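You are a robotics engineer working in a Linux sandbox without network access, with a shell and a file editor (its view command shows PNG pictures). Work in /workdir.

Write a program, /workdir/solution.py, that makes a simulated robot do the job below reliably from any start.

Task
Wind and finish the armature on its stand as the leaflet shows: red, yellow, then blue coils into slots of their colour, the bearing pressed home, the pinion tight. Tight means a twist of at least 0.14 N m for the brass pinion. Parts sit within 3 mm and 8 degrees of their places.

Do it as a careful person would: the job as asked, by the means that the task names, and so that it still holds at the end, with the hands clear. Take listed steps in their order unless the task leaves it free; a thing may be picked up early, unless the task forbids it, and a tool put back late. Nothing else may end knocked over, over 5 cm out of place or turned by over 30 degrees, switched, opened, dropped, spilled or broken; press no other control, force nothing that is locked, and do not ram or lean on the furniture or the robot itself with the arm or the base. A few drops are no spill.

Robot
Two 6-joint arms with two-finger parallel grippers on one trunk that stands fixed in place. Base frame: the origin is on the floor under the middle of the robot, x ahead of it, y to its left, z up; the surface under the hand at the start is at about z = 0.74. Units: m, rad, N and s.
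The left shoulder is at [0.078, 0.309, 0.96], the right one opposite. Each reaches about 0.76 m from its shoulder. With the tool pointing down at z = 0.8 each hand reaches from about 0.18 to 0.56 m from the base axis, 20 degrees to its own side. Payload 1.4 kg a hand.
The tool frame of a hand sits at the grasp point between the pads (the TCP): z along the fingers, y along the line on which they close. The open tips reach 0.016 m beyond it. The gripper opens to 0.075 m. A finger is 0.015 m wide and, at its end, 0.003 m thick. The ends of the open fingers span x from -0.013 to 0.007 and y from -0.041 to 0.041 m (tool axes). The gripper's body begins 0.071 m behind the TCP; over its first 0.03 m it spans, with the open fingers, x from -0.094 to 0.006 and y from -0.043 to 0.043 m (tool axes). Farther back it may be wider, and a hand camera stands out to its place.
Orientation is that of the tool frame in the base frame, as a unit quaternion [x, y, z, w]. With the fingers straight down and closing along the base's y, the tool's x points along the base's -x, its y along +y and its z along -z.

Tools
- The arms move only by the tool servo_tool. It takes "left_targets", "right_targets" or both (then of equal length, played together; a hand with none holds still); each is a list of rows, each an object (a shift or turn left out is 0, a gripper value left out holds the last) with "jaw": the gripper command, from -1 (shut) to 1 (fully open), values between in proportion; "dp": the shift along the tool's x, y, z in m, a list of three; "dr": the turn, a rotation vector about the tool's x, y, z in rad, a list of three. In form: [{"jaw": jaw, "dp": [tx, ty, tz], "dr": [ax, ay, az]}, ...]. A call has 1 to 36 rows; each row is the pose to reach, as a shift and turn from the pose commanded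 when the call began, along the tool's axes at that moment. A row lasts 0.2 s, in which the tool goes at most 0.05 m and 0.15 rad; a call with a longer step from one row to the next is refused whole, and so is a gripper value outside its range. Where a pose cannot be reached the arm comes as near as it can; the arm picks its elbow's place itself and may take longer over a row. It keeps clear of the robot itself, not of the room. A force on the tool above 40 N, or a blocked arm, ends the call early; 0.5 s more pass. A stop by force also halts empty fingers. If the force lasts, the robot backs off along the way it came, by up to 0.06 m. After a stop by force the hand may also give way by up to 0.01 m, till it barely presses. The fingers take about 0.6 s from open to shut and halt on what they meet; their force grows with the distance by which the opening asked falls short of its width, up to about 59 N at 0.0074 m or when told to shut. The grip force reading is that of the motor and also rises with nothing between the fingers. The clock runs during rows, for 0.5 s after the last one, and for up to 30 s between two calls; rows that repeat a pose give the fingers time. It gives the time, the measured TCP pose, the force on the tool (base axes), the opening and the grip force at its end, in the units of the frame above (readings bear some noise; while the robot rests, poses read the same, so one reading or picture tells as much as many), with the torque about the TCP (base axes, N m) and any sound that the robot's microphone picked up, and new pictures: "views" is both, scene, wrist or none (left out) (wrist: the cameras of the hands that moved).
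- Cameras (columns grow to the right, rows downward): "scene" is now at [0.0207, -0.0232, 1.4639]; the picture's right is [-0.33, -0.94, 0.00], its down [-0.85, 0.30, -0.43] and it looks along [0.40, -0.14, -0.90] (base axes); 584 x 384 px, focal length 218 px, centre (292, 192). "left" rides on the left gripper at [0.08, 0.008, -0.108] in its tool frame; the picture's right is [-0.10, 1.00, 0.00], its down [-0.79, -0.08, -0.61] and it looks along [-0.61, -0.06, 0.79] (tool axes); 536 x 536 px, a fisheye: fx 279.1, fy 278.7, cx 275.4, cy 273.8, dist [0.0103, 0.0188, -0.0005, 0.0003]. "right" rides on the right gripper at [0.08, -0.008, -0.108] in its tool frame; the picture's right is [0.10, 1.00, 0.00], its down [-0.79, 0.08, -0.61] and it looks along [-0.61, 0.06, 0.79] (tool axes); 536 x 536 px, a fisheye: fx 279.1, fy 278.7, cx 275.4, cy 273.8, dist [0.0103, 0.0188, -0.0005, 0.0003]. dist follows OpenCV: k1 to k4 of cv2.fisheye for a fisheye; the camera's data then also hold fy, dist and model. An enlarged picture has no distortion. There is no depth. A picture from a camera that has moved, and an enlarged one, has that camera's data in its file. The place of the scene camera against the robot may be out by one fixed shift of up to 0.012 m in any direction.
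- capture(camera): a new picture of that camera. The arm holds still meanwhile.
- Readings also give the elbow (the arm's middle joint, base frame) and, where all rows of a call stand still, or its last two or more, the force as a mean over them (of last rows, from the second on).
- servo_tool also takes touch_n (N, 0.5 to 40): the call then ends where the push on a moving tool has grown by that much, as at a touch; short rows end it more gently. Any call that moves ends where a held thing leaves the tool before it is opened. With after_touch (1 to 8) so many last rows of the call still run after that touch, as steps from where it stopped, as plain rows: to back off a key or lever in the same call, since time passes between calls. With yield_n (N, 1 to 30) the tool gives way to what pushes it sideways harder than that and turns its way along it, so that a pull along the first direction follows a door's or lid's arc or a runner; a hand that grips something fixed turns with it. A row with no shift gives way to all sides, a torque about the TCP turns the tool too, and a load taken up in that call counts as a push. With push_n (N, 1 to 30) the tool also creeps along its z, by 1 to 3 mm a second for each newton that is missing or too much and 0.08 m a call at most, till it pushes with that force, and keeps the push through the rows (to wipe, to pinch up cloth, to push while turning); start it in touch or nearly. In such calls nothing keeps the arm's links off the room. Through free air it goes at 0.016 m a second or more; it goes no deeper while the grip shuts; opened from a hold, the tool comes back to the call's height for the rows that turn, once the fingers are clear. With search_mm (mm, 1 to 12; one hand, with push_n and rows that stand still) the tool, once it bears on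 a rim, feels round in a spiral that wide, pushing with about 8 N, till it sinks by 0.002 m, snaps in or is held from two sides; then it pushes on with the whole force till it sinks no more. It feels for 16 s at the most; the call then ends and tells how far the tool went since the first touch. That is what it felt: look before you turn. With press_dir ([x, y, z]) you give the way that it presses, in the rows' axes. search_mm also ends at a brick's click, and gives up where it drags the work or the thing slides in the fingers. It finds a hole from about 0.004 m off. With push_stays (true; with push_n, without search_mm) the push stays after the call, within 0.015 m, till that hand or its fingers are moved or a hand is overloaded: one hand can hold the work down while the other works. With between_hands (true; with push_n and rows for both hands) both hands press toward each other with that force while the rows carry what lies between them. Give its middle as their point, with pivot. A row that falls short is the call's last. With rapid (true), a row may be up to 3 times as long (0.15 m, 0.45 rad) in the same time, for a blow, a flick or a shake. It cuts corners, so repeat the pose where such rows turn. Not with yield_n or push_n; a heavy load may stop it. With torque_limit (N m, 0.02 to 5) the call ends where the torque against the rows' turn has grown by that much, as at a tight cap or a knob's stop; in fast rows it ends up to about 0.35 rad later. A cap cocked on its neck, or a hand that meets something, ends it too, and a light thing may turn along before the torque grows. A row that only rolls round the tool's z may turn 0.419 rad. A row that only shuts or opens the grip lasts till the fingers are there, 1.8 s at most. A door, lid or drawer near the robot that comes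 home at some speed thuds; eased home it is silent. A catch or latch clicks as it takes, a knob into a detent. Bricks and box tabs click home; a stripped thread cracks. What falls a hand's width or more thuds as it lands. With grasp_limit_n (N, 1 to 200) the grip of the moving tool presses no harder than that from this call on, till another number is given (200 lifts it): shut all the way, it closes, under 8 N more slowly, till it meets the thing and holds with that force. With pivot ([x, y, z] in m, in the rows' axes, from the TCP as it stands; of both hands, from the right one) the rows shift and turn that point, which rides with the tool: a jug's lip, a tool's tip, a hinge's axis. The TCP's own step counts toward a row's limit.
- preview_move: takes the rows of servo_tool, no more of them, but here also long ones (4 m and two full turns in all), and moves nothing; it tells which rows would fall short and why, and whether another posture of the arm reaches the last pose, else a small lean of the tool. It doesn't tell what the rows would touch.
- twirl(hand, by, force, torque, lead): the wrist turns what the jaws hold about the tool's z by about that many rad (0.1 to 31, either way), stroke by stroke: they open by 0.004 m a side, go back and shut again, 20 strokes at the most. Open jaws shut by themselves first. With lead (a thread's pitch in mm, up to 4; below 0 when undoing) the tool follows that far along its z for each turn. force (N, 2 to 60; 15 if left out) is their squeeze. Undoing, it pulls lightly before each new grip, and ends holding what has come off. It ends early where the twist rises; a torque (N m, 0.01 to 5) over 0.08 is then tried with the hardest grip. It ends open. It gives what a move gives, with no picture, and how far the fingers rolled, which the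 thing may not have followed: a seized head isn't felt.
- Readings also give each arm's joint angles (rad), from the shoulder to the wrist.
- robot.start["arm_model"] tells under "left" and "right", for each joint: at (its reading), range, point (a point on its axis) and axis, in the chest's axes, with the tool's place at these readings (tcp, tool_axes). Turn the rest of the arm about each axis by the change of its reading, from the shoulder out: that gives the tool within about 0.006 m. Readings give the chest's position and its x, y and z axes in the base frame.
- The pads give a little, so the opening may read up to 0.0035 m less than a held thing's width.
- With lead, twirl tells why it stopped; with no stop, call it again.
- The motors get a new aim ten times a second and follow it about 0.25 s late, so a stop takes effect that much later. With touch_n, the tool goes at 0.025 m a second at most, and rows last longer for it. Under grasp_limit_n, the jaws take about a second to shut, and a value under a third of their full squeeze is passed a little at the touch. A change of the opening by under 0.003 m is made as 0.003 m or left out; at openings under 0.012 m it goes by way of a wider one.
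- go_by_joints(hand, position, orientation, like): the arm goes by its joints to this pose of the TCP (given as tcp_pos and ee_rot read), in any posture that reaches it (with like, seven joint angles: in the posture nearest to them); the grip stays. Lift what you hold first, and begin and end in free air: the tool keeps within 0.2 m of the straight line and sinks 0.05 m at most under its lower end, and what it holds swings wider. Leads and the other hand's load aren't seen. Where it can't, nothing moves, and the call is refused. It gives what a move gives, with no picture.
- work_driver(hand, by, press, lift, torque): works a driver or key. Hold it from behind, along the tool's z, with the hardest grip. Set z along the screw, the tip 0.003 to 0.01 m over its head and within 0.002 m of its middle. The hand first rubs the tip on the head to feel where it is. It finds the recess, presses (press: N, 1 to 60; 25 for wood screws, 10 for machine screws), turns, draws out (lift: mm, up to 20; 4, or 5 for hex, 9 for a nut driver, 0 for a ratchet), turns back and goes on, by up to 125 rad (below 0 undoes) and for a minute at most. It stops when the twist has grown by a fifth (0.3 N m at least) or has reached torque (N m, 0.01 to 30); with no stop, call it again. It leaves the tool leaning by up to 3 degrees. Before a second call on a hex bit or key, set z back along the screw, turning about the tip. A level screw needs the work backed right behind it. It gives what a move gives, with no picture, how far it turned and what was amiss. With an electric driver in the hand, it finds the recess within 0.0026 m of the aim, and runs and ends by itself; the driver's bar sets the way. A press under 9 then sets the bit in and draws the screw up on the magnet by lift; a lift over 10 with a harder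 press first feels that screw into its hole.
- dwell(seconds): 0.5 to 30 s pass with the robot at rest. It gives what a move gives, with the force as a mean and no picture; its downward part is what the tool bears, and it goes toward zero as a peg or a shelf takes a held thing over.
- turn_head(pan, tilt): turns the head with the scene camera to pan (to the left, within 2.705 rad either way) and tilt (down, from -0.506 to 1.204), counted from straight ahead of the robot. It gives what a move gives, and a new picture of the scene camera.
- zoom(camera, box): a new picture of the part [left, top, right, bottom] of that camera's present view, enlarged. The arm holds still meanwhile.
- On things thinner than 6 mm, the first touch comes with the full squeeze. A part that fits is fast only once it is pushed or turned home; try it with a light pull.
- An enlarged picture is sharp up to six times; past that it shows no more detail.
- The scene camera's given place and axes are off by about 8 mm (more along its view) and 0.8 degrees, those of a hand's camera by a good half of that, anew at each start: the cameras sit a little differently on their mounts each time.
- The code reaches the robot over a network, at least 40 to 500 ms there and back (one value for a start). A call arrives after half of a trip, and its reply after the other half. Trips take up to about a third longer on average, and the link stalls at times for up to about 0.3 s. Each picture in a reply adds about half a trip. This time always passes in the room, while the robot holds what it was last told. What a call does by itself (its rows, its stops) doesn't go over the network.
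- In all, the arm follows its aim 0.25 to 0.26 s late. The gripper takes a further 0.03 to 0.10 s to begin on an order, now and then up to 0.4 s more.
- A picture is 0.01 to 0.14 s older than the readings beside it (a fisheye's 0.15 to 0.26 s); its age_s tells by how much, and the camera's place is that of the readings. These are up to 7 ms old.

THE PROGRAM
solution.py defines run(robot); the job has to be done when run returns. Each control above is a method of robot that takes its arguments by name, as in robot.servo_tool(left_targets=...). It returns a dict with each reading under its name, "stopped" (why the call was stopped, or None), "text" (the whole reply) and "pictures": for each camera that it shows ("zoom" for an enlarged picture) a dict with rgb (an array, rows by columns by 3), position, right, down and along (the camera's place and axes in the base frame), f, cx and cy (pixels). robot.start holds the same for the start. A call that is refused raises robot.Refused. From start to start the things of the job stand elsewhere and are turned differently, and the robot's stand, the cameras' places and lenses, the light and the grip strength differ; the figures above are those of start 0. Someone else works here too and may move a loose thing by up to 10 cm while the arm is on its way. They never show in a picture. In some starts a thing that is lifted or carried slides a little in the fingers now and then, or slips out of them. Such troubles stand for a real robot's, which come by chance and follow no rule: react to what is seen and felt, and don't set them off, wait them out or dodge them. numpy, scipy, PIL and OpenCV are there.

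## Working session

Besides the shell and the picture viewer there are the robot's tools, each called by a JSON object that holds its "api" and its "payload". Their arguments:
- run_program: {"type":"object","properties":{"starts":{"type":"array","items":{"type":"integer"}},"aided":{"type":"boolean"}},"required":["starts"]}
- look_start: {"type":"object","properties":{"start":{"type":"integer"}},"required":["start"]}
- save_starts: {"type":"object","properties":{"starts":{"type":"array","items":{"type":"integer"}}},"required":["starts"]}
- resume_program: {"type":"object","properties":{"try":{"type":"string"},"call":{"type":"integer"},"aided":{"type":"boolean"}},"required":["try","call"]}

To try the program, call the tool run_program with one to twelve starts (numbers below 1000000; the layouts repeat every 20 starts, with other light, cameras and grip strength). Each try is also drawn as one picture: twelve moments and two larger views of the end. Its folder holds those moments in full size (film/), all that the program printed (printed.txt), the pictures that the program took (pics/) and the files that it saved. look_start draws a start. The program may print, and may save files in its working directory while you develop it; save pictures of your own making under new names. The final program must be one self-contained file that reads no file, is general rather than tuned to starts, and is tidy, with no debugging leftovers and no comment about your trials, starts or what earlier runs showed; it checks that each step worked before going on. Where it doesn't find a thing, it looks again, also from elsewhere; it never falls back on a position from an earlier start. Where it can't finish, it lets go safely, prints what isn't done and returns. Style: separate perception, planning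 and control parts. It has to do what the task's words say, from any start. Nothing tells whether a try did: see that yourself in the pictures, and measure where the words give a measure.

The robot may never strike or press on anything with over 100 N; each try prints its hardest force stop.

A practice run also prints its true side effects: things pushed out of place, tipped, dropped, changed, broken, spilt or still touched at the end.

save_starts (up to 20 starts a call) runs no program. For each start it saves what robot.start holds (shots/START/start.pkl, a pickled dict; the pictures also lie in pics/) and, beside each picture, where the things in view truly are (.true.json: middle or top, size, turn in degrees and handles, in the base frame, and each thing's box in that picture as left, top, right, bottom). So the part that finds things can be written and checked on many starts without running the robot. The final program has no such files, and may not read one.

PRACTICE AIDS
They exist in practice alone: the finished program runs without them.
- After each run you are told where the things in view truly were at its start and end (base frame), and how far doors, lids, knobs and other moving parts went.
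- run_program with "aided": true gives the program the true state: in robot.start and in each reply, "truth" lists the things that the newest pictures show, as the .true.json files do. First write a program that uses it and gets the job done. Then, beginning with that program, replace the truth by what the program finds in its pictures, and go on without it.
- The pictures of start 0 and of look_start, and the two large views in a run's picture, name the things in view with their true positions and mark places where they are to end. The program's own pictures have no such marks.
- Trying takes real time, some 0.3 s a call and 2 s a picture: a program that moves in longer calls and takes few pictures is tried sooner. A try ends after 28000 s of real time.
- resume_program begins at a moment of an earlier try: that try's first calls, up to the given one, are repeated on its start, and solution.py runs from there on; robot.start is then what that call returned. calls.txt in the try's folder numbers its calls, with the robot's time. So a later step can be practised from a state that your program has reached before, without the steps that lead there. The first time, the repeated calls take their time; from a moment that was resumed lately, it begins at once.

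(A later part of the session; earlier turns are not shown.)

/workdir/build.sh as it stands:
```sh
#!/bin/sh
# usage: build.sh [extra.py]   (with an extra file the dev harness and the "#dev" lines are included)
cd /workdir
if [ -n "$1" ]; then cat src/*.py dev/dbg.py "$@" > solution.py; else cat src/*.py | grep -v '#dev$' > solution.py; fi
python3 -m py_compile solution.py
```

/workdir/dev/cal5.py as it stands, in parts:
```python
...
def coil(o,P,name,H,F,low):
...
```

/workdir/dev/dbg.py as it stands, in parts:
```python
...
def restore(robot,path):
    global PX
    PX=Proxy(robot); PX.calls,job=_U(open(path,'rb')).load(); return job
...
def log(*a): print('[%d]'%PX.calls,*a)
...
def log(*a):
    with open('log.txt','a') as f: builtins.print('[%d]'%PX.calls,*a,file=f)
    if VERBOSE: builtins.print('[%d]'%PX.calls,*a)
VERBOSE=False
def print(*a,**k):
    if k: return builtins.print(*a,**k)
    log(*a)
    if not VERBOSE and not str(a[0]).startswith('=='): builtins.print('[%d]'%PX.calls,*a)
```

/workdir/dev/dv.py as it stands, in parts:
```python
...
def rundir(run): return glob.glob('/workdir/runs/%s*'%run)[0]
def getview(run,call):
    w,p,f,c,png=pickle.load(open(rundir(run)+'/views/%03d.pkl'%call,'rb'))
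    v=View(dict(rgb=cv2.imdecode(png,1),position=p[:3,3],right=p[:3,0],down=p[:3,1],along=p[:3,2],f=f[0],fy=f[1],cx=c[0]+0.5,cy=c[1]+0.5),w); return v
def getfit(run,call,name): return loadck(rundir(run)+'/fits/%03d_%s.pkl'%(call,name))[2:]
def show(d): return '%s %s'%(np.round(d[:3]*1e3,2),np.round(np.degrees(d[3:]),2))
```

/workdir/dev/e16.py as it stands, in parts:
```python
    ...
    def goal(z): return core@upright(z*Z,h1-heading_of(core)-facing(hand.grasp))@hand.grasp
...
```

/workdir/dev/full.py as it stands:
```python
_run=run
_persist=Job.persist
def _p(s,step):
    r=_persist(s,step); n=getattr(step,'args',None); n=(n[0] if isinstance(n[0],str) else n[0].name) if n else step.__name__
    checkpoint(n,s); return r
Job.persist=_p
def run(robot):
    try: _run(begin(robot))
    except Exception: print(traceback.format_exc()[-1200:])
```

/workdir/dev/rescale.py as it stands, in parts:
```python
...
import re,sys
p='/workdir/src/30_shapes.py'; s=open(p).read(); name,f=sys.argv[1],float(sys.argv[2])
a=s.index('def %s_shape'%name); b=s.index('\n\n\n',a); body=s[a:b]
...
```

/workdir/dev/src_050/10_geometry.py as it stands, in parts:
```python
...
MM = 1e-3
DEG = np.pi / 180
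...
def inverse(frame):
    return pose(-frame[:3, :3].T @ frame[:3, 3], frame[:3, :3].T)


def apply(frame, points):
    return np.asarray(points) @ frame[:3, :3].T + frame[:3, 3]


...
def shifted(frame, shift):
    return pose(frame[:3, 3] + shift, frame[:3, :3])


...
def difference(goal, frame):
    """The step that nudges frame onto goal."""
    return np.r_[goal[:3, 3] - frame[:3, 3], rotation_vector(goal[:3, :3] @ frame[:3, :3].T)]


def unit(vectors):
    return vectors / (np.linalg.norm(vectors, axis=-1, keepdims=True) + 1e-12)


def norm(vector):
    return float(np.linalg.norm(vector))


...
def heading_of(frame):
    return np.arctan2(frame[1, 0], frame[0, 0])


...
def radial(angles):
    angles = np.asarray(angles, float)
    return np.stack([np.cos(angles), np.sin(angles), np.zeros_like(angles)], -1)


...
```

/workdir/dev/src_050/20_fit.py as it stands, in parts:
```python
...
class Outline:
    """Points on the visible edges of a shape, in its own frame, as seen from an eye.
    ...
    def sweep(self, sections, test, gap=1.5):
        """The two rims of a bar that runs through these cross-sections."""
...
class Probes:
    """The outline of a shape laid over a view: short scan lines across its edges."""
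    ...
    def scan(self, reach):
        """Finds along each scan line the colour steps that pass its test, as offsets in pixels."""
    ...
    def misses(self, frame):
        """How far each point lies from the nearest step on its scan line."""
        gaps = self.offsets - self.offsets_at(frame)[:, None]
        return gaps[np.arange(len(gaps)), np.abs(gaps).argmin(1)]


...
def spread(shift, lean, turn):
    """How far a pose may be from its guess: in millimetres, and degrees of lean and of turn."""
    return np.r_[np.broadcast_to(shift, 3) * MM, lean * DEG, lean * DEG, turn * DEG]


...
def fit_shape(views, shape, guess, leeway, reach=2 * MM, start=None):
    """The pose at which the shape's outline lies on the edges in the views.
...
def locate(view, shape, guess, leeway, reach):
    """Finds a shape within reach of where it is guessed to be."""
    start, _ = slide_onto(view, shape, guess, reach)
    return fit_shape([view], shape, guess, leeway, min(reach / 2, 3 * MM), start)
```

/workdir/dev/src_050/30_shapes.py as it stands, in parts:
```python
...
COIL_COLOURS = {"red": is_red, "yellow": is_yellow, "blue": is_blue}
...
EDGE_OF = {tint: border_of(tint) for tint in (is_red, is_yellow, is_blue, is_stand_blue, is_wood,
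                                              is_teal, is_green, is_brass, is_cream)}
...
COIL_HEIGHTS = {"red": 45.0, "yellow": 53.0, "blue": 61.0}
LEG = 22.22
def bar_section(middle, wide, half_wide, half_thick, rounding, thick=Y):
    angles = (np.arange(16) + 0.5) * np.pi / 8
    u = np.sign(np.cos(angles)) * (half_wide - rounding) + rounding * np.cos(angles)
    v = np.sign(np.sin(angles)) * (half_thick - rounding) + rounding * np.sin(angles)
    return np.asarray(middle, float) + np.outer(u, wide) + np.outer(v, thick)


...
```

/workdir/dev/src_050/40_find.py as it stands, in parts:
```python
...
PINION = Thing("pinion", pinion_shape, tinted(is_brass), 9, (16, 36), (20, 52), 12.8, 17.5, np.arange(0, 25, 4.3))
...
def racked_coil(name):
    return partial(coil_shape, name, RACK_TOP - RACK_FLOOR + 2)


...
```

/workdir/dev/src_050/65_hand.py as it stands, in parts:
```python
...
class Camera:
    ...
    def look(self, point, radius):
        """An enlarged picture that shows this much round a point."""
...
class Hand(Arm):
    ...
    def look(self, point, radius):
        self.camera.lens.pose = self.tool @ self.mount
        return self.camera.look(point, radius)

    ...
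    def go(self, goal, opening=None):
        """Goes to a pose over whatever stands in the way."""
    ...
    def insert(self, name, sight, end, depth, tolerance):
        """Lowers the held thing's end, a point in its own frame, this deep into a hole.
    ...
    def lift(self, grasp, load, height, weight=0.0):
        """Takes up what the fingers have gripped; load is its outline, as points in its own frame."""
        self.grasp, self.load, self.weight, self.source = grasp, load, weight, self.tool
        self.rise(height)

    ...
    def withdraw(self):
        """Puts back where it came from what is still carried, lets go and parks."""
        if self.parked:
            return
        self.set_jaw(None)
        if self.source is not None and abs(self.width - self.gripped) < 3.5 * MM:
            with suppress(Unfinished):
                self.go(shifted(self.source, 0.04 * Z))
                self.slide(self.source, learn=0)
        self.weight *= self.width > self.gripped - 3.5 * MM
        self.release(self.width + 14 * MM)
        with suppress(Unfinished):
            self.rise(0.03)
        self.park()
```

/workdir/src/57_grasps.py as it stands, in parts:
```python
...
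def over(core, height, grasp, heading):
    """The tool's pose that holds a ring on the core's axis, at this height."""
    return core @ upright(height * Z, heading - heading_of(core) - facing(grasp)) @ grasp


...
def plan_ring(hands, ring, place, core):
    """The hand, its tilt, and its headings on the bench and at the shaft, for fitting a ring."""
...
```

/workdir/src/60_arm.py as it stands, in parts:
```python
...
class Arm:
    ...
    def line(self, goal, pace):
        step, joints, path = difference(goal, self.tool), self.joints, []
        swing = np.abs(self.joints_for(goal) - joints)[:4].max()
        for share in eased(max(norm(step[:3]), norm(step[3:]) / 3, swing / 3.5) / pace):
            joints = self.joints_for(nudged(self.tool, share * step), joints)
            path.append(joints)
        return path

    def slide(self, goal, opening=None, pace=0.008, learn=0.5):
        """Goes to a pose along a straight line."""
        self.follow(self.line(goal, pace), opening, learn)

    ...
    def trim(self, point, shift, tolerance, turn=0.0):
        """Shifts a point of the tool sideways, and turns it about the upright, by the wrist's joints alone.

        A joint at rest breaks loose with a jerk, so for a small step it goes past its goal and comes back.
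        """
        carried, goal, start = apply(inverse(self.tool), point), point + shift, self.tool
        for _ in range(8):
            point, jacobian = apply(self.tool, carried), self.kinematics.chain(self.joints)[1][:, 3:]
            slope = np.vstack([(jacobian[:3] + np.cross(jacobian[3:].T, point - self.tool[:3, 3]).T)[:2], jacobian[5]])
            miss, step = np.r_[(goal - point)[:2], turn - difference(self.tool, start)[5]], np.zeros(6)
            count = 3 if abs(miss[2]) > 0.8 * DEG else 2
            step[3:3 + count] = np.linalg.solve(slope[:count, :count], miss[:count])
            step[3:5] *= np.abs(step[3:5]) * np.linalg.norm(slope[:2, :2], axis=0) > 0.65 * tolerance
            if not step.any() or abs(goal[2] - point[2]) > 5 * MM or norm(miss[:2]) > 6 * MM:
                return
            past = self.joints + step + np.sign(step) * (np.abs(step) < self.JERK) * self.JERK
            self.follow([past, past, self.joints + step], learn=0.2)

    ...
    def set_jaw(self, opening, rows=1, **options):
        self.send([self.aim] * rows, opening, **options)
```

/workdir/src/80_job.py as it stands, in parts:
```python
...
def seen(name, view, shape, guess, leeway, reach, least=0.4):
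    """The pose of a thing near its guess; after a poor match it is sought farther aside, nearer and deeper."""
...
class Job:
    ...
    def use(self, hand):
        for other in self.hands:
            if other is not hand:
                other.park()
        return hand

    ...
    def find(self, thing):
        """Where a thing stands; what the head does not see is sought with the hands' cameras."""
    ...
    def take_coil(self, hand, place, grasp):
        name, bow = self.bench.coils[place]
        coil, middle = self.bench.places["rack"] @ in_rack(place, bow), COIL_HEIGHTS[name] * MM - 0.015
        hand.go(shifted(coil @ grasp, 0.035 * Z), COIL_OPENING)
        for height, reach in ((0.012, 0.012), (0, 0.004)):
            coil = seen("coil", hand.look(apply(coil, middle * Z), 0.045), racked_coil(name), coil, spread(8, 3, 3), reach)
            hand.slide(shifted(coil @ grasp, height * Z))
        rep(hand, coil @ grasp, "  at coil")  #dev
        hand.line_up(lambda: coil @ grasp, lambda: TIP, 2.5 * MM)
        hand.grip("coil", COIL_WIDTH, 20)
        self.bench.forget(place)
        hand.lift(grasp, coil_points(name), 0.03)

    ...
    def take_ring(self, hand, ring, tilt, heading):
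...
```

View /workdir/view/a.png

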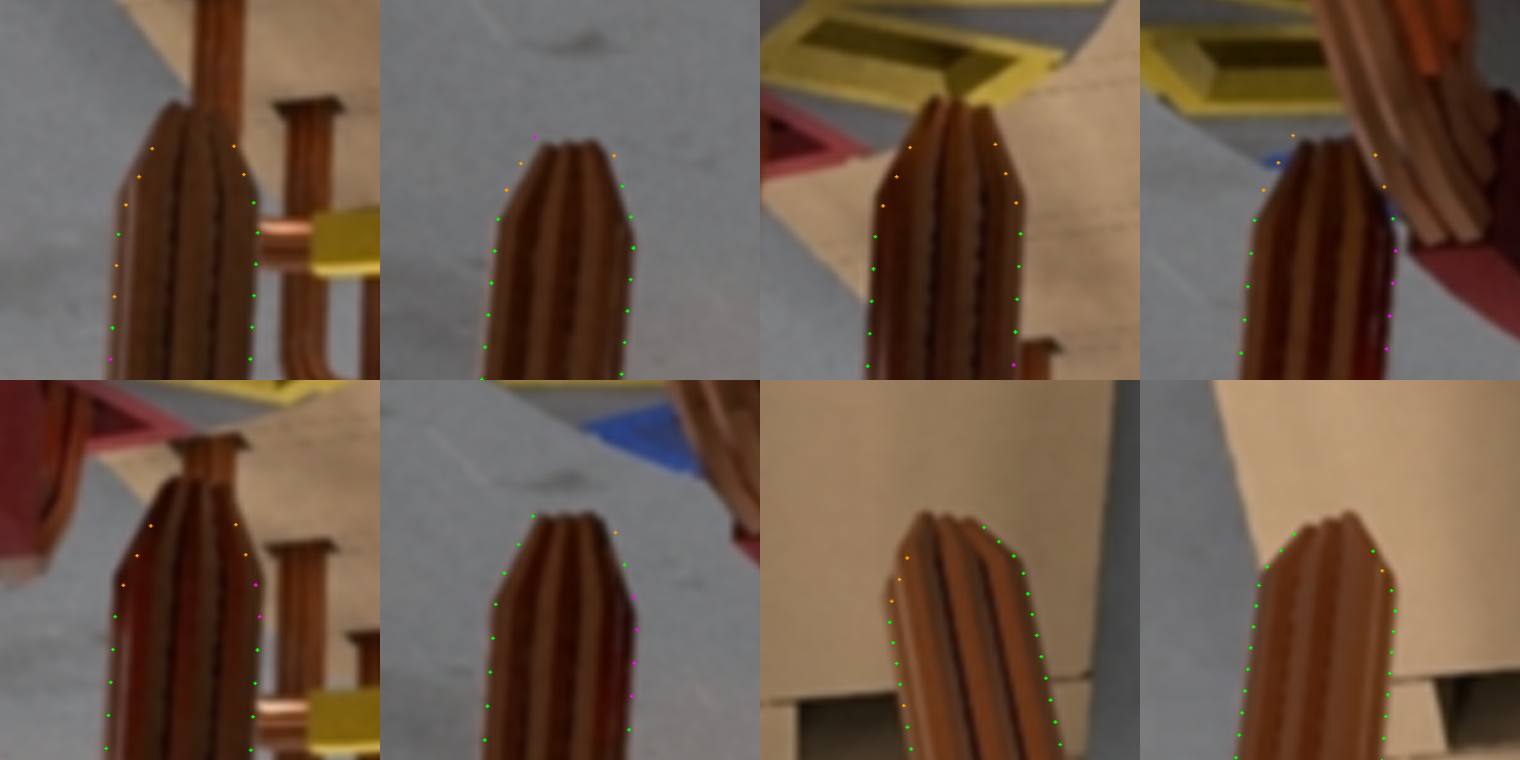

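```bash
cd /workdir; cat > dev/t.py <<'E'
exec(open('/workdir/dev/dv.py').read())
import re
def make(P):
  def shape(name, low, eye):
    outline = Outline(eye)
    head, edge = COIL_HEIGHTS[name] - 3.38, EDGE_OF[COIL_COLOURS[name]]
    for side in (-1, 1):
        wide = np.array([side*np.cos(P['tw']*DEG), np.sin(P['tw']*DEG), 0]); thick=np.cross(Z,wide)
        secs=[bar_section((side*LEG,0,max(low,P['t0'])),wide,2.99,1.78,0.9,thick)]
        spine=[]
        for angle, bow in ((0, 0), (30, 0), (60, 0.26), (90, 1.64)):
            out = side * np.cos(angle * DEG) * X + np.sin(angle * DEG) * Z
            spine.append(((side * (LEG - 7.05), bow, head - 7.05) + 7.05 * out, out))
        spine.append(((side * 10.9, 2.96, head), Z))
        point = [] if low else [bar_section((side * LEG, 0, P['z1']), wide, P['hw'], P['ht'], 0.5,thick)]
        secs+=[bar_section(middle, w, 2.99, 1.78, 0.9) for middle, w in spine]
        if P['tw']: secs[1]=bar_section(spine[0][0],wide,2.99,1.78,0.9,thick)
        outline.sweep(point + secs, copper_edge)
        if not low and P['gap']:
            m=np.array([side*LEG,0,P['z0']])-P['th']*thick*np.sign(thick@(outline.eye))
            outline.line(m-0.9*wide,m+0.9*wide,Z,copper_edge,P['gap'])
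    sleeve = [bar_section((10.07 * t, 4.4 - t * t, head), Z, 3.38, 1.94, 0) for t in np.linspace(-1, 1, 5)]
    outline.sweep(sleeve, edge, 1.2)
    for side, corners in ((-1, sleeve[0][::4]), (1, sleeve[-1][::4])):
        sight = unit(outline.eye - corners.mean(0))
        for start, end in zip(corners, np.roll(corners, -1, 0)):
            if unit((start + end) / 2 - corners.mean(0)) @ sight > 0.3 and abs(sight[0]) < 0.6:
                outline.line(0.85 * start + 0.15 * end, 0.15 * start + 0.85 * end, -side * X, edge, 1.0)
    return outline
  return shape
cases=[]
for d in sorted(glob.glob('runs/051_start*'))[1:]:
    L=[int(m[1]) for l in open(d+'/log.txt') if (m:=re.match(r'\[(\d+)\]\s+coil in mouth \[\s*\S+\s+\S+\s+(\S+)\s*\]',l)) and 15<float(m[2])<25]
    for c in L[::2]:
        run=d.split('/')[-1]; s,g,lw,r,f=getfit(run,c,'coil'); cases.append((getview(run,c),s.args[0],f))
print(len(cases))
def cost(P):
    sh=make(P); cs=[];ss=[];dd=[]
    for v,name,f in cases:
        s=partial(sh,name,0.0); fit=fit_shape([v],s,f,spread(3,4,5),1.5*MM)
        p=Probes(v,s,fit.pose); p.scan(5); m=p.misses(fit.pose); cs.append(np.minimum(m**2,2.0**2).mean()); ss.append(fit.share); dd.append(fit.doubt[5]/DEG)
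    return np.mean(cs),np.mean(ss),np.mean(dd)
base=dict(tw=0,t0=4.3,z1=0.3,hw=1.5,ht=1.0,z0=0.0,th=0.5,gap=0)
if __name__=='__main__' and len(sys.argv)==1:
    print('old',cost(base)); 
    for tw in (15,-15): print(tw,cost({**base,'tw':tw}))
    base.update(tw=15,gap=0.3)
    best=cost(base); print(best)
    for rnd in range(2):
      for k,st in (('z0',0.2),('th',0.3),('hw',0.2),('t0',0.4),('ht',0.3),('tw',5)):
        for sg in (1,-1):
            while True:
                P={**base,k:base[k]+sg*st}; c=cost(P)
                if c[0]<best[0]-1e-3: base,best=P,c
                else: break
      print(base,best,flush=True)
E
time python3 dev/t.py
```

```text
42
old (np.float64(0.7904450117492468), np.float64(0.8207242557531932), np.float64(0.6060529835048099))
15 (np.float64(0.5900108990415589), np.float64(0.8786531513934831), np.float64(0.5397077002473127))
-15 (np.float64(0.6902353235810169), np.float64(0.8577628559739122), np.float64(0.4979130596331829))
(np.float64(0.6573163719752335), np.float64(0.8605476313690559), np.float64(0.36893286125592556))
{'tw': 15, 't0': 3.9, 'z1': 0.3, 'hw': 1.5, 'ht': 0.7, 'z0': -0.4, 'th': 0.2, 'gap': 0.3} (np.float64(0.5899116268647964), np.float64(0.8783644642570869), np.float64(0.31831126607980414))
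{'tw': 15, 't0': 3.9, 'z1': 0.3, 'hw': 1.5, 'ht': 0.7, 'z0': -0.4, 'th': 0.2, 'gap': 0.3} (np.float64(0.5899116268647964), np.float64(0.8783644642570869), np.float64(0.31831126607980414))
real	0m29.638s
user	0m29.633s
sys	0m0.115s
```

```bash
cd /workdir; python3 - <<'E'
s=open('src/30_shapes.py').read()
a=s.index('    for side in (-1, 1):\n        spine = [((side * LEG'); b=s.index('    sleeve = [bar_section((10.07')
new='''    for side in (-1, 1):
        wide, leg = radial((90 - 75 * side) * DEG), side * LEG * X
        bars = [bar_section(leg + height * Z, wide, 2.99, 1.78, 0.9, np.cross(Z, wide)) for height in (max(low, 3.9), head - 7.05)]
        for angle, bow in ((30, 0), (60, 0.26), (90, 1.64)):
            out = side * np.cos(angle * DEG) * X + np.sin(angle * DEG) * Z
            bars.append(bar_section((side * (LEG - 7.05), bow, head - 7.05) + 7.05 * out, out, 2.99, 1.78, 0.9))
        bars.append(bar_section((side * 10.9, 2.96, head), Z, 2.99, 1.78, 0.9))
        if not low:
            bars.insert(0, bar_section(leg + 0.3 * Z, wide, 1.5, 0.7, 0.5, np.cross(Z, wide)))
            outline.line(leg - 0.4 * Z - 0.9 * wide, leg - 0.4 * Z + 0.9 * wide, Z, copper_edge, 0.3)
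        outline.sweep(bars, copper_edge)
'''
open('src/30_shapes.py','w').write(s[:a]+new+s[b:])
E
cat > dev/t2.py <<'E'
exec(open('/workdir/dev/dv.py').read())
import re
run='052_start41'
tr={int(m[1])-1:float(m[2]) for l in open(rundir(run)+'/log.txt') if (m:=re.match(r'\[(\d+)\] true coil \[.*?\] (\S+)',l))}
for c,t in tr.items():
    s,g,lw,r,f=getfit(run,c,'coil'); v=getview(run,c); out=[]
    for turn in (3,6):
        fit=locate(v,s,g,spread(3,4,turn),0.002); out.append('%.1f (%.2f)'%(heading_of(fit.pose)/DEG,fit.share))
    print(c,s.args[1],'true',t,'old %.1f'%(heading_of(f)/DEG),out)
run='050_start36'
for p in sorted(glob.glob(rundir(run)+'/fits/*coil.pkl')):
    c=int(os.path.basename(p)[:3]); s,g,lw,r,f=getfit(run,c,'coil')
    if s.args[1]: continue
    v=getview(run,c); fit=locate(v,s,g,spread(3,4,6),0.002); print(c,'old',show(difference(f,g)),'new',show(difference(fit.pose,g)),'%.2f'%fit.share)
E
python3 dev/t2.py; cut -c1-150 runs/050_start36/log.txt | grep true
```

```text
117 0.0 true -25.0 old -29.8 ['-24.2 (0.85)', '-24.0 (0.84)']
120 0.0 true -24.0 old -29.4 ['-23.4 (0.83)', '-23.2 (0.83)']
123 0.0 true -24.0 old -29.3 ['-24.0 (0.78)', '-23.9 (0.79)']
126 15.0 true -24.0 old -29.3 ['-26.7 (0.69)', '-25.7 (0.69)']
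129 0.0 true -24.0 old -29.2 ['-23.8 (0.77)', '-23.6 (0.77)']
132 0.0 true -24.0 old -29.6 ['-24.2 (0.77)', '-24.1 (0.76)']
138 0.0 true -25.0 old -29.9 ['-24.3 (0.81)', '-24.2 (0.81)']
141 15.0 true -23.0 old -28.9 ['-25.7 (0.77)', '-22.3 (0.77)']
144 0.0 true -23.0 old -28.7 ['-21.8 (0.78)', '-21.2 (0.77)']
147 0.0 true -24.0 old -29.5 ['-22.6 (0.77)', '-22.2 (0.75)']
150 15.0 true -23.0 old -29.5 ['-23.1 (0.69)', '-22.4 (0.71)']
153 0.0 true -23.0 old -29.4 ['-22.9 (0.75)', '-22.6 (0.75)']
156 0.0 true -29.0 old -29.3 ['-29.6 (0.78)', '-29.6 (0.78)']
159 15.0 true -30.0 old -29.6 ['-28.8 (0.59)', '-28.7 (0.58)']
114 old [ 0.15  0.27 -0.12] [-0.79  0.11  2.14] new [ 0.01  0.48 -0.13] [-0.32  0.2   1.15] 0.74
129 old [ 0.15 -0.19  0.16] [ 0.06 -0.12  1.83] new [0.01 0.01 0.07] [ 0.24 -0.07  0.97] 0.69
144 old [ 0.14 -1.18 -0.37] [-3.48 -0.05 -1.09] new [ 0.14  0.23 -0.11] [-0.61 -0.05  0.73] 0.77
159 old [ 0.22 -0.63  0.24] [-2.62 -0.58  1.  ] new [ 0.18 -0.12  0.26] [-1.8  -0.54  1.74] 0.79
174 old [ 0.13 -0.79  0.06] [-2.75 -0.35 -1.74] new [0.15 0.59 0.24] [-0.57 -0.42  0.59] 0.74
[115] (0, 0, 20) [ 0.1 -0.8 -2.3] [-0.8  0.   2.1] true 0.0 0.0 0.0 tilt 3 hand 88.5 88.4 miss [-1.  -1.2 -3.4]
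[130] (4, 3, 20) [0.2 0.7 2.2] [ 0.  -0.3  1.8] true 0.0 0.0 0.0 tilt 5 hand 88.7 88.7 miss [ 0.3 -0.2 -1.7]
[145] (0, 0, 40) [ 0.1 -2.  -1.9] [-3.5 -0.2 -1.1] true 0.0 0.0 0.0 tilt 5 hand 89.0 88.9 miss [-0.6 -1.5 -3.7]
[160] (4, 3, 40) [0.3 0.2 2.1] [-2.6 -0.5  1. ] true 0.0 0.0 0.0 tilt 5 hand 88.6 88.6 miss [-1.3 -0.3 -2.6]
[175] (0, 0, 20) [ 0.3 -0.3  1.1] [-2.7 -0.6 -1.7] true 0.0 0.0 0.0 tilt 5 hand 89.2 89.2 miss [-1.4 -0.5 -3.5]
```

```bash
cd /workdir; awk '/--- collar/,/\[470\]/' runs/051_start52/log.txt | grep -v "in hand\|found" | cut -c1-140 | head -70; grep checkpoint runs/051_start50/log.txt | tail -2; grep -A3 "\-\-\- pinion" runs/051_start50/log.txt 2>/dev/null | head -4;  grep -A3 -e "--- pinion" runs/040_start4/log.txt | head -4
```

```text
[239] --- collar right 20 16 26
[241]   ring at [ 550.3 -159.   741.6] 0.3
[243]   ring at [ 550.4 -159.   741.7] 0.2
[244]   at ring [-0.7 -0.2 -0.2] [-0.1  0.   0. ] dq [ 3.2 -8.7 -0.7 -0.9  6.7  7.2] F [-0.1  0.3 -0.3] w 38.6
[253]   on core [ 1.9 -1.4 72.8] tip 1.6 gap 6.2 miss [-1.2  1.4 -0.1] lean [-1.87  2.07]
[257]   on core [-0.9 -1.7 72.3] tip 2.2 gap 5.7 miss [ 1.5  1.7 -0.1] lean [-0.97  2.55]
[262]   on core [ 0.6  0.1 73. ] tip 2.8 gap 6.4 miss [ 0.1 -0.2  0. ] lean [-0.92  2.64]
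[265]   dipped [-0.4  0.1 65.8] gap -0.8 lean [-0.9  2.7]
[268]   dipped [-0.6 -0.  65.9] gap -0.7 lean [-0.88  2.74]
[271]   on core [ 0.2  0.2 69.3] tip 2.5 gap 2.7 miss [ 0.  -0.2  0. ] lean [-0.94  2.66]
[274]   dipped [-0.8  0.1 63.7] gap -2.9 lean [-0.93  2.65]
[277]   on core [-0.4  1.3 51.9] tip 0.8 gap 4.9 miss [ 1.1 -1.2  0.1] lean [-0.98  2.67]
[282]   on core [ 0.4 -0.4 52.4] tip 1.3 gap 5.4 miss [ 0.3  0.5 -0. ] lean [-0.73  2.84]
[285]   on core [ 0.3 -0.3 53. ] tip 1.5 gap 6.0 miss [ 0.5  0.3 -0. ] lean [-0.45  2.91]
[288]   on core [ 1.1  0.2 53.2] tip 1.6 gap 6.2 miss [-0.3 -0.1  0. ] lean [-0.52  2.92]
[291]   dipped [ 0.   0.  45.6] gap -1.4 lean [-0.54  2.85]
[294]   dipped [-0.2 -0.1 45.9] gap -1.1 lean [-0.53  2.86]
[297]   on core [ 0.8  0.3 49.7] tip 1.2 gap 2.7 miss [-0.5 -0.2  0. ] lean [-0.57  2.86]
[306]   on core [-0.1 -0.6 50.5] tip 1.3 gap 3.5 miss [ 0.6  0.6 -0. ] lean [-0.3   2.93]
[316]   on core [-0.2  0.8 51.4] tip 1.9 gap 4.4 miss [ 0.7 -0.7  0. ] lean [-0.11  3.19]
[321]   on core [ 0.5 -0.2 52. ] tip 2.0 gap 5.0 miss [ 0.2  0.3 -0. ] lean [-0.06  3.18]
[324]   dipped [-0.2 -0.3 46.7] gap -0.3 lean [-0.07  3.16]
[327]   dipped [ 0.2 -0.4 44.1] gap -2.9 lean [-0.43  3.17]
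[331]   on shaft 0.45 [ 0.1  0.1 28.6] core [-1.8  5.4  1.3] [-3.1 -0.7 -0.1]
[333]   on shaft 0.46 [-0.1  0.  28.8] core [-1.8  5.3  1.2] [-3.2 -0.6 -0.1]
[338]   on shaft 0.38 [-0.1  0.  28.7] core [-1.8  5.5  1.1] [-3.2 -0.6 -0.2]
[343]   on shaft 0.39 [ 0.1  0.2 28.5] core [-1.5  5.6  1.2] [-3.1 -0.7 -0.2]
[350]   on shaft 0.39 [-0.1  0.1 28.8] core [-1.4  5.4  1.3] [-3.3 -0.6 -0.2]
[353] trying again: the armature leans in its stand
[365]   on shaft 0.55 [ 0.2  0.7 28.6] core [-2.2  5.2  1.7] [-2.3 -1.  -0.1]
[367]   on shaft 0.55 [-0.2 -0.1 29. ] core [-2.   5.5  1.2] [-3.1 -0.7  0.1]
[373]   on shaft 0.44 [-0.1 -0.1 28.7] core [-1.5  5.9  1.3] [-3.2 -0.6 -0. ]
[378]   on shaft 0.50 [ 0.1 -0.2 28.5] core [-1.4  5.7  1.5] [-3.1 -0.7 -0.1]
[383]   on shaft 0.48 [-0.3 -0.3 29. ] core [-1.6  6.1  1.3] [-3.2 -0.5 -0. ]
[389] trying again: the armature leans in its stand
[401]   on shaft 0.55 [ 0.4  0.7 28.2] core [-2.1  4.7  1.9] [-2.1 -1.  -0.1]
[403]   on shaft 0.55 [ 0.  -0.2 28.8] core [-1.9  5.1  1.4] [-3.  -0.7  0.1]
[409]   on shaft 0.45 [-0.2 -0.3 28.9] core [-1.3  5.7  1.6] [-3.1 -0.6 -0.1]
[415]   on shaft 0.47 [ 0.1 -0.2 28.5] core [-1.1  5.3  1.5] [-3.1 -0.6 -0.1]
[423]   on shaft 0.48 [ 0.1 -0.1 28.6] core [-0.2  4.8  1.6] [-3.1 -0.1 -0.2]
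[428] trying again: the armature leans in its stand
[440]   on shaft 0.57 [ 0.5  0.8 28.4] core [-1.5  5.1  1.9] [-2.  -0.7 -0.2]
[442]   on shaft 0.57 [ 0.  -0.2 28.8] core [-1.3  5.5  1.3] [-3.1 -0.2 -0. ]
[450]   on shaft 0.46 [-0.  -1.5 29.2] core [0.8 1.7 1.1] [-1.5  0.4  0.3]
[458]   on shaft 0.44 [-0.   0.2 28.6] core [0.7 1.2 1.6] [-0.1  0.7 -0.3]
[459] == checkpoint collar call 459
[459] --- fan right 20 15 26
[461]   ring at [ 369.7 -216.2  737.8] 0.8
[463]   ring at [ 370.1 -216.3  737.8] 0.2
[464]   at ring [-0.7  0.2 -1. ] [ 0. -0.  0.] dq [ 6.2 -7.  -1.5 -4.6  6.6  9.9] F [-0.7 -0.2 -2.2] w 70.9
[410] == checkpoint fan call 410
[477] == checkpoint bearing call 477
[477] --- pinion right 20 -20 27
[479]   ring at [ 448.8 -437.3  739.4] 0.6
[481]   ring at [ 448.2 -439.   739.1] 0.6
[483]   at ring [ 0.1 -0.3 -0.7] [ 0.1  0.2 -0. ] dq [ 1.6 -3.  -1.2 -1.2  3.2  6.2] F [ 2.  -1.4 -1.1] w 43.7
[358] --- pinion right 20 -29 27
[360]   ring at [ 396.6 -491.4  738.3] 0.7
[362]   ring at [ 396.1 -491.7  738.3] 0.7
[363]   at ring [-0.5 -0.5 -0.6] [ 0.  0. -0.] dq [-0.1 -2.2 -5.3 -2.9  5.7  6.8] F [-0.3 -0.5 -0.9] w 43.8
```

```bash
cd /workdir; python3 - <<'E'
def sub(path,a,b):
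    s=open(path).read(); assert s.count(a)==1,(path,a); open(path,'w').write(s.replace(a,b))
sub('src/60_arm.py','abs(goal[2] - point[2]) > 5 * MM or norm(miss[:2]) > 6 * MM:','abs(goal[2] - point[2]) > 5 * MM or norm(miss[:2]) > norm(shift[:2]) + 3 * MM:')
sub('src/80_job.py','''        for height, reach in ((0.012, 0.012), (0, 0.004)):
            coil = seen("coil", hand.look(apply(coil, middle * Z), 0.045), racked_coil(name), coil, spread(8, 3, 3), reach)
            hand.slide(shifted(coil @ grasp, height * Z))
''','''        see = lambda reach: seen("coil", hand.look(apply(coil, middle * Z), 0.045), racked_coil(name), coil, spread(8, 3, 3), reach)
        coil = see(0.012)
        hand.slide(shifted(coil @ grasp, 0.012 * Z))
        with suppress(Mishap):  # from this low, taller coils may hide it
            coil = see(0.004)
        hand.slide(coil @ grasp)
''')
E
cat > dev/e36.py <<'E'
def run(robot):
    job=restore(robot,'/workdir/runs/051_start50/ck_bearing.pkl')
    for h in job.hands: h.set_jaw(None)
    global VERBOSE; VERBOSE=True
    ring=PINION; core=job.bench.places['core']
    hand, tilt, on_bench, at_shaft = plan_ring(job.hands, ring, job.find(ring), core)
    try: job.take_ring(job.use(hand), ring, tilt, on_bench+13*DEG)
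    except Unfinished as e: print(e); return
    try: hand.go(over(core, 0.082, hand.grasp, at_shaft))
    except Unfinished as e: print(e); return
    print('arrived',hand.width)
E
./build.sh dev/e36.py
```

```text
(no output)
```

{"api": "resume_program", "payload": {"try": "051_start50", "call": 477}}

```text
start 50: the program ran to its end; ended at 841 s after 9 calls; force stops 0; side effects: none; picture: runs/053_start50/film.png
truly, at the start (base frame, m): unwound core middle [0.53, -0.26, 0.828], turned -70.0 degrees; red sleeved coil middle [0.495, 0.038, 0.768], turned 0.0 degrees; red sleeved coil middle [0.495, 0.08, 0.768], turned 0.0 degrees; yellow sleeved coil middle [0.495, 0.122, 0.772], turned 0.0 degrees; yellow sleeved coil middle [0.495, 0.164, 0.772], turned 0.0 degrees; blue sleeved coil middle [0.495, 0.206, 0.776], turned 0.0 degrees; blue sleeved coil middle [0.495, 0.248, 0.776], turned 0.0 degrees; binding band middle [0.58, -0.379, 0.746], turned -107.0 degrees; shaft collar middle [0.339, -0.178, 0.744], turned -84.0 degrees; cooling fan middle [0.345, -0.312, 0.745], turned -93.0 degrees; ball bearing middle [0.451, -0.388, 0.744], turned -116.0 degrees; brass pinion middle [0.459, -0.444, 0.749], turned -66.0 degrees
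truly, at the end (base frame, m): unwound core middle [0.455, -0.1, 0.832], turned -90.0 degrees; red sleeved coil middle [0.463, -0.1, 0.834], turned -89.0 degrees; red sleeved coil middle [0.446, -0.1, 0.834], turned 90.0 degrees; yellow sleeved coil middle [0.459, -0.093, 0.838], turned -30.0 degrees; binding band middle [0.455, -0.1, 0.852], turned -71.0 degrees; shaft collar middle [0.455, -0.1, 0.879], turned -81.0 degrees; cooling fan middle [0.455, -0.1, 0.887], turned -63.0 degrees; ball bearing middle [0.455, -0.1, 0.897], turned -102.0 degrees; brass pinion middle [0.459, -0.444, 0.749], turned -64.0 degrees; leaflet middle [0.766, -0.164, 0.873], turned -90.0 degrees
[481]   ring at [ 448.7 -437.5  739.5] 0.5
[483]   ring at [ 448.3 -437.9  739.3] 0.6
[484]   at ring [-1.3 -0.1 -0.3] [ 0.   0.3 -0.1] dq [ 1.7 -5.7  0.4 -0.1  6.9  6.7] F [ 2.4 -1.8 -0.7] w 43.7
[486]    [486] STOPPED stopped in row 9 (right hand): the held thing left the tool; the commanded pose is now the measured one
[486] stopped in row 9 (right hand): the held thing left the tool; the commanded pose is now the measured one
```

```bash
cd /workdir; python3 - <<'E'
def sub(path,a,b):
    s=open(path).read(); assert s.count(a)==1,(path,a); open(path,'w').write(s.replace(a,b))
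sub('src/65_hand.py','self.source = grasp, load, weight, self.tool\n','self.source = grasp, load, weight, self.tool @ inverse(grasp)\n')
sub('src/65_hand.py','''                self.go(shifted(self.source, 0.04 * Z))
                self.slide(self.source, learn=0)''','''                self.go(shifted(self.source @ self.grasp, 0.04 * Z))
                self.slide(self.source @ self.grasp, learn=0)''')
E
./build.sh dev/full.py
```

```text
(no output)
```

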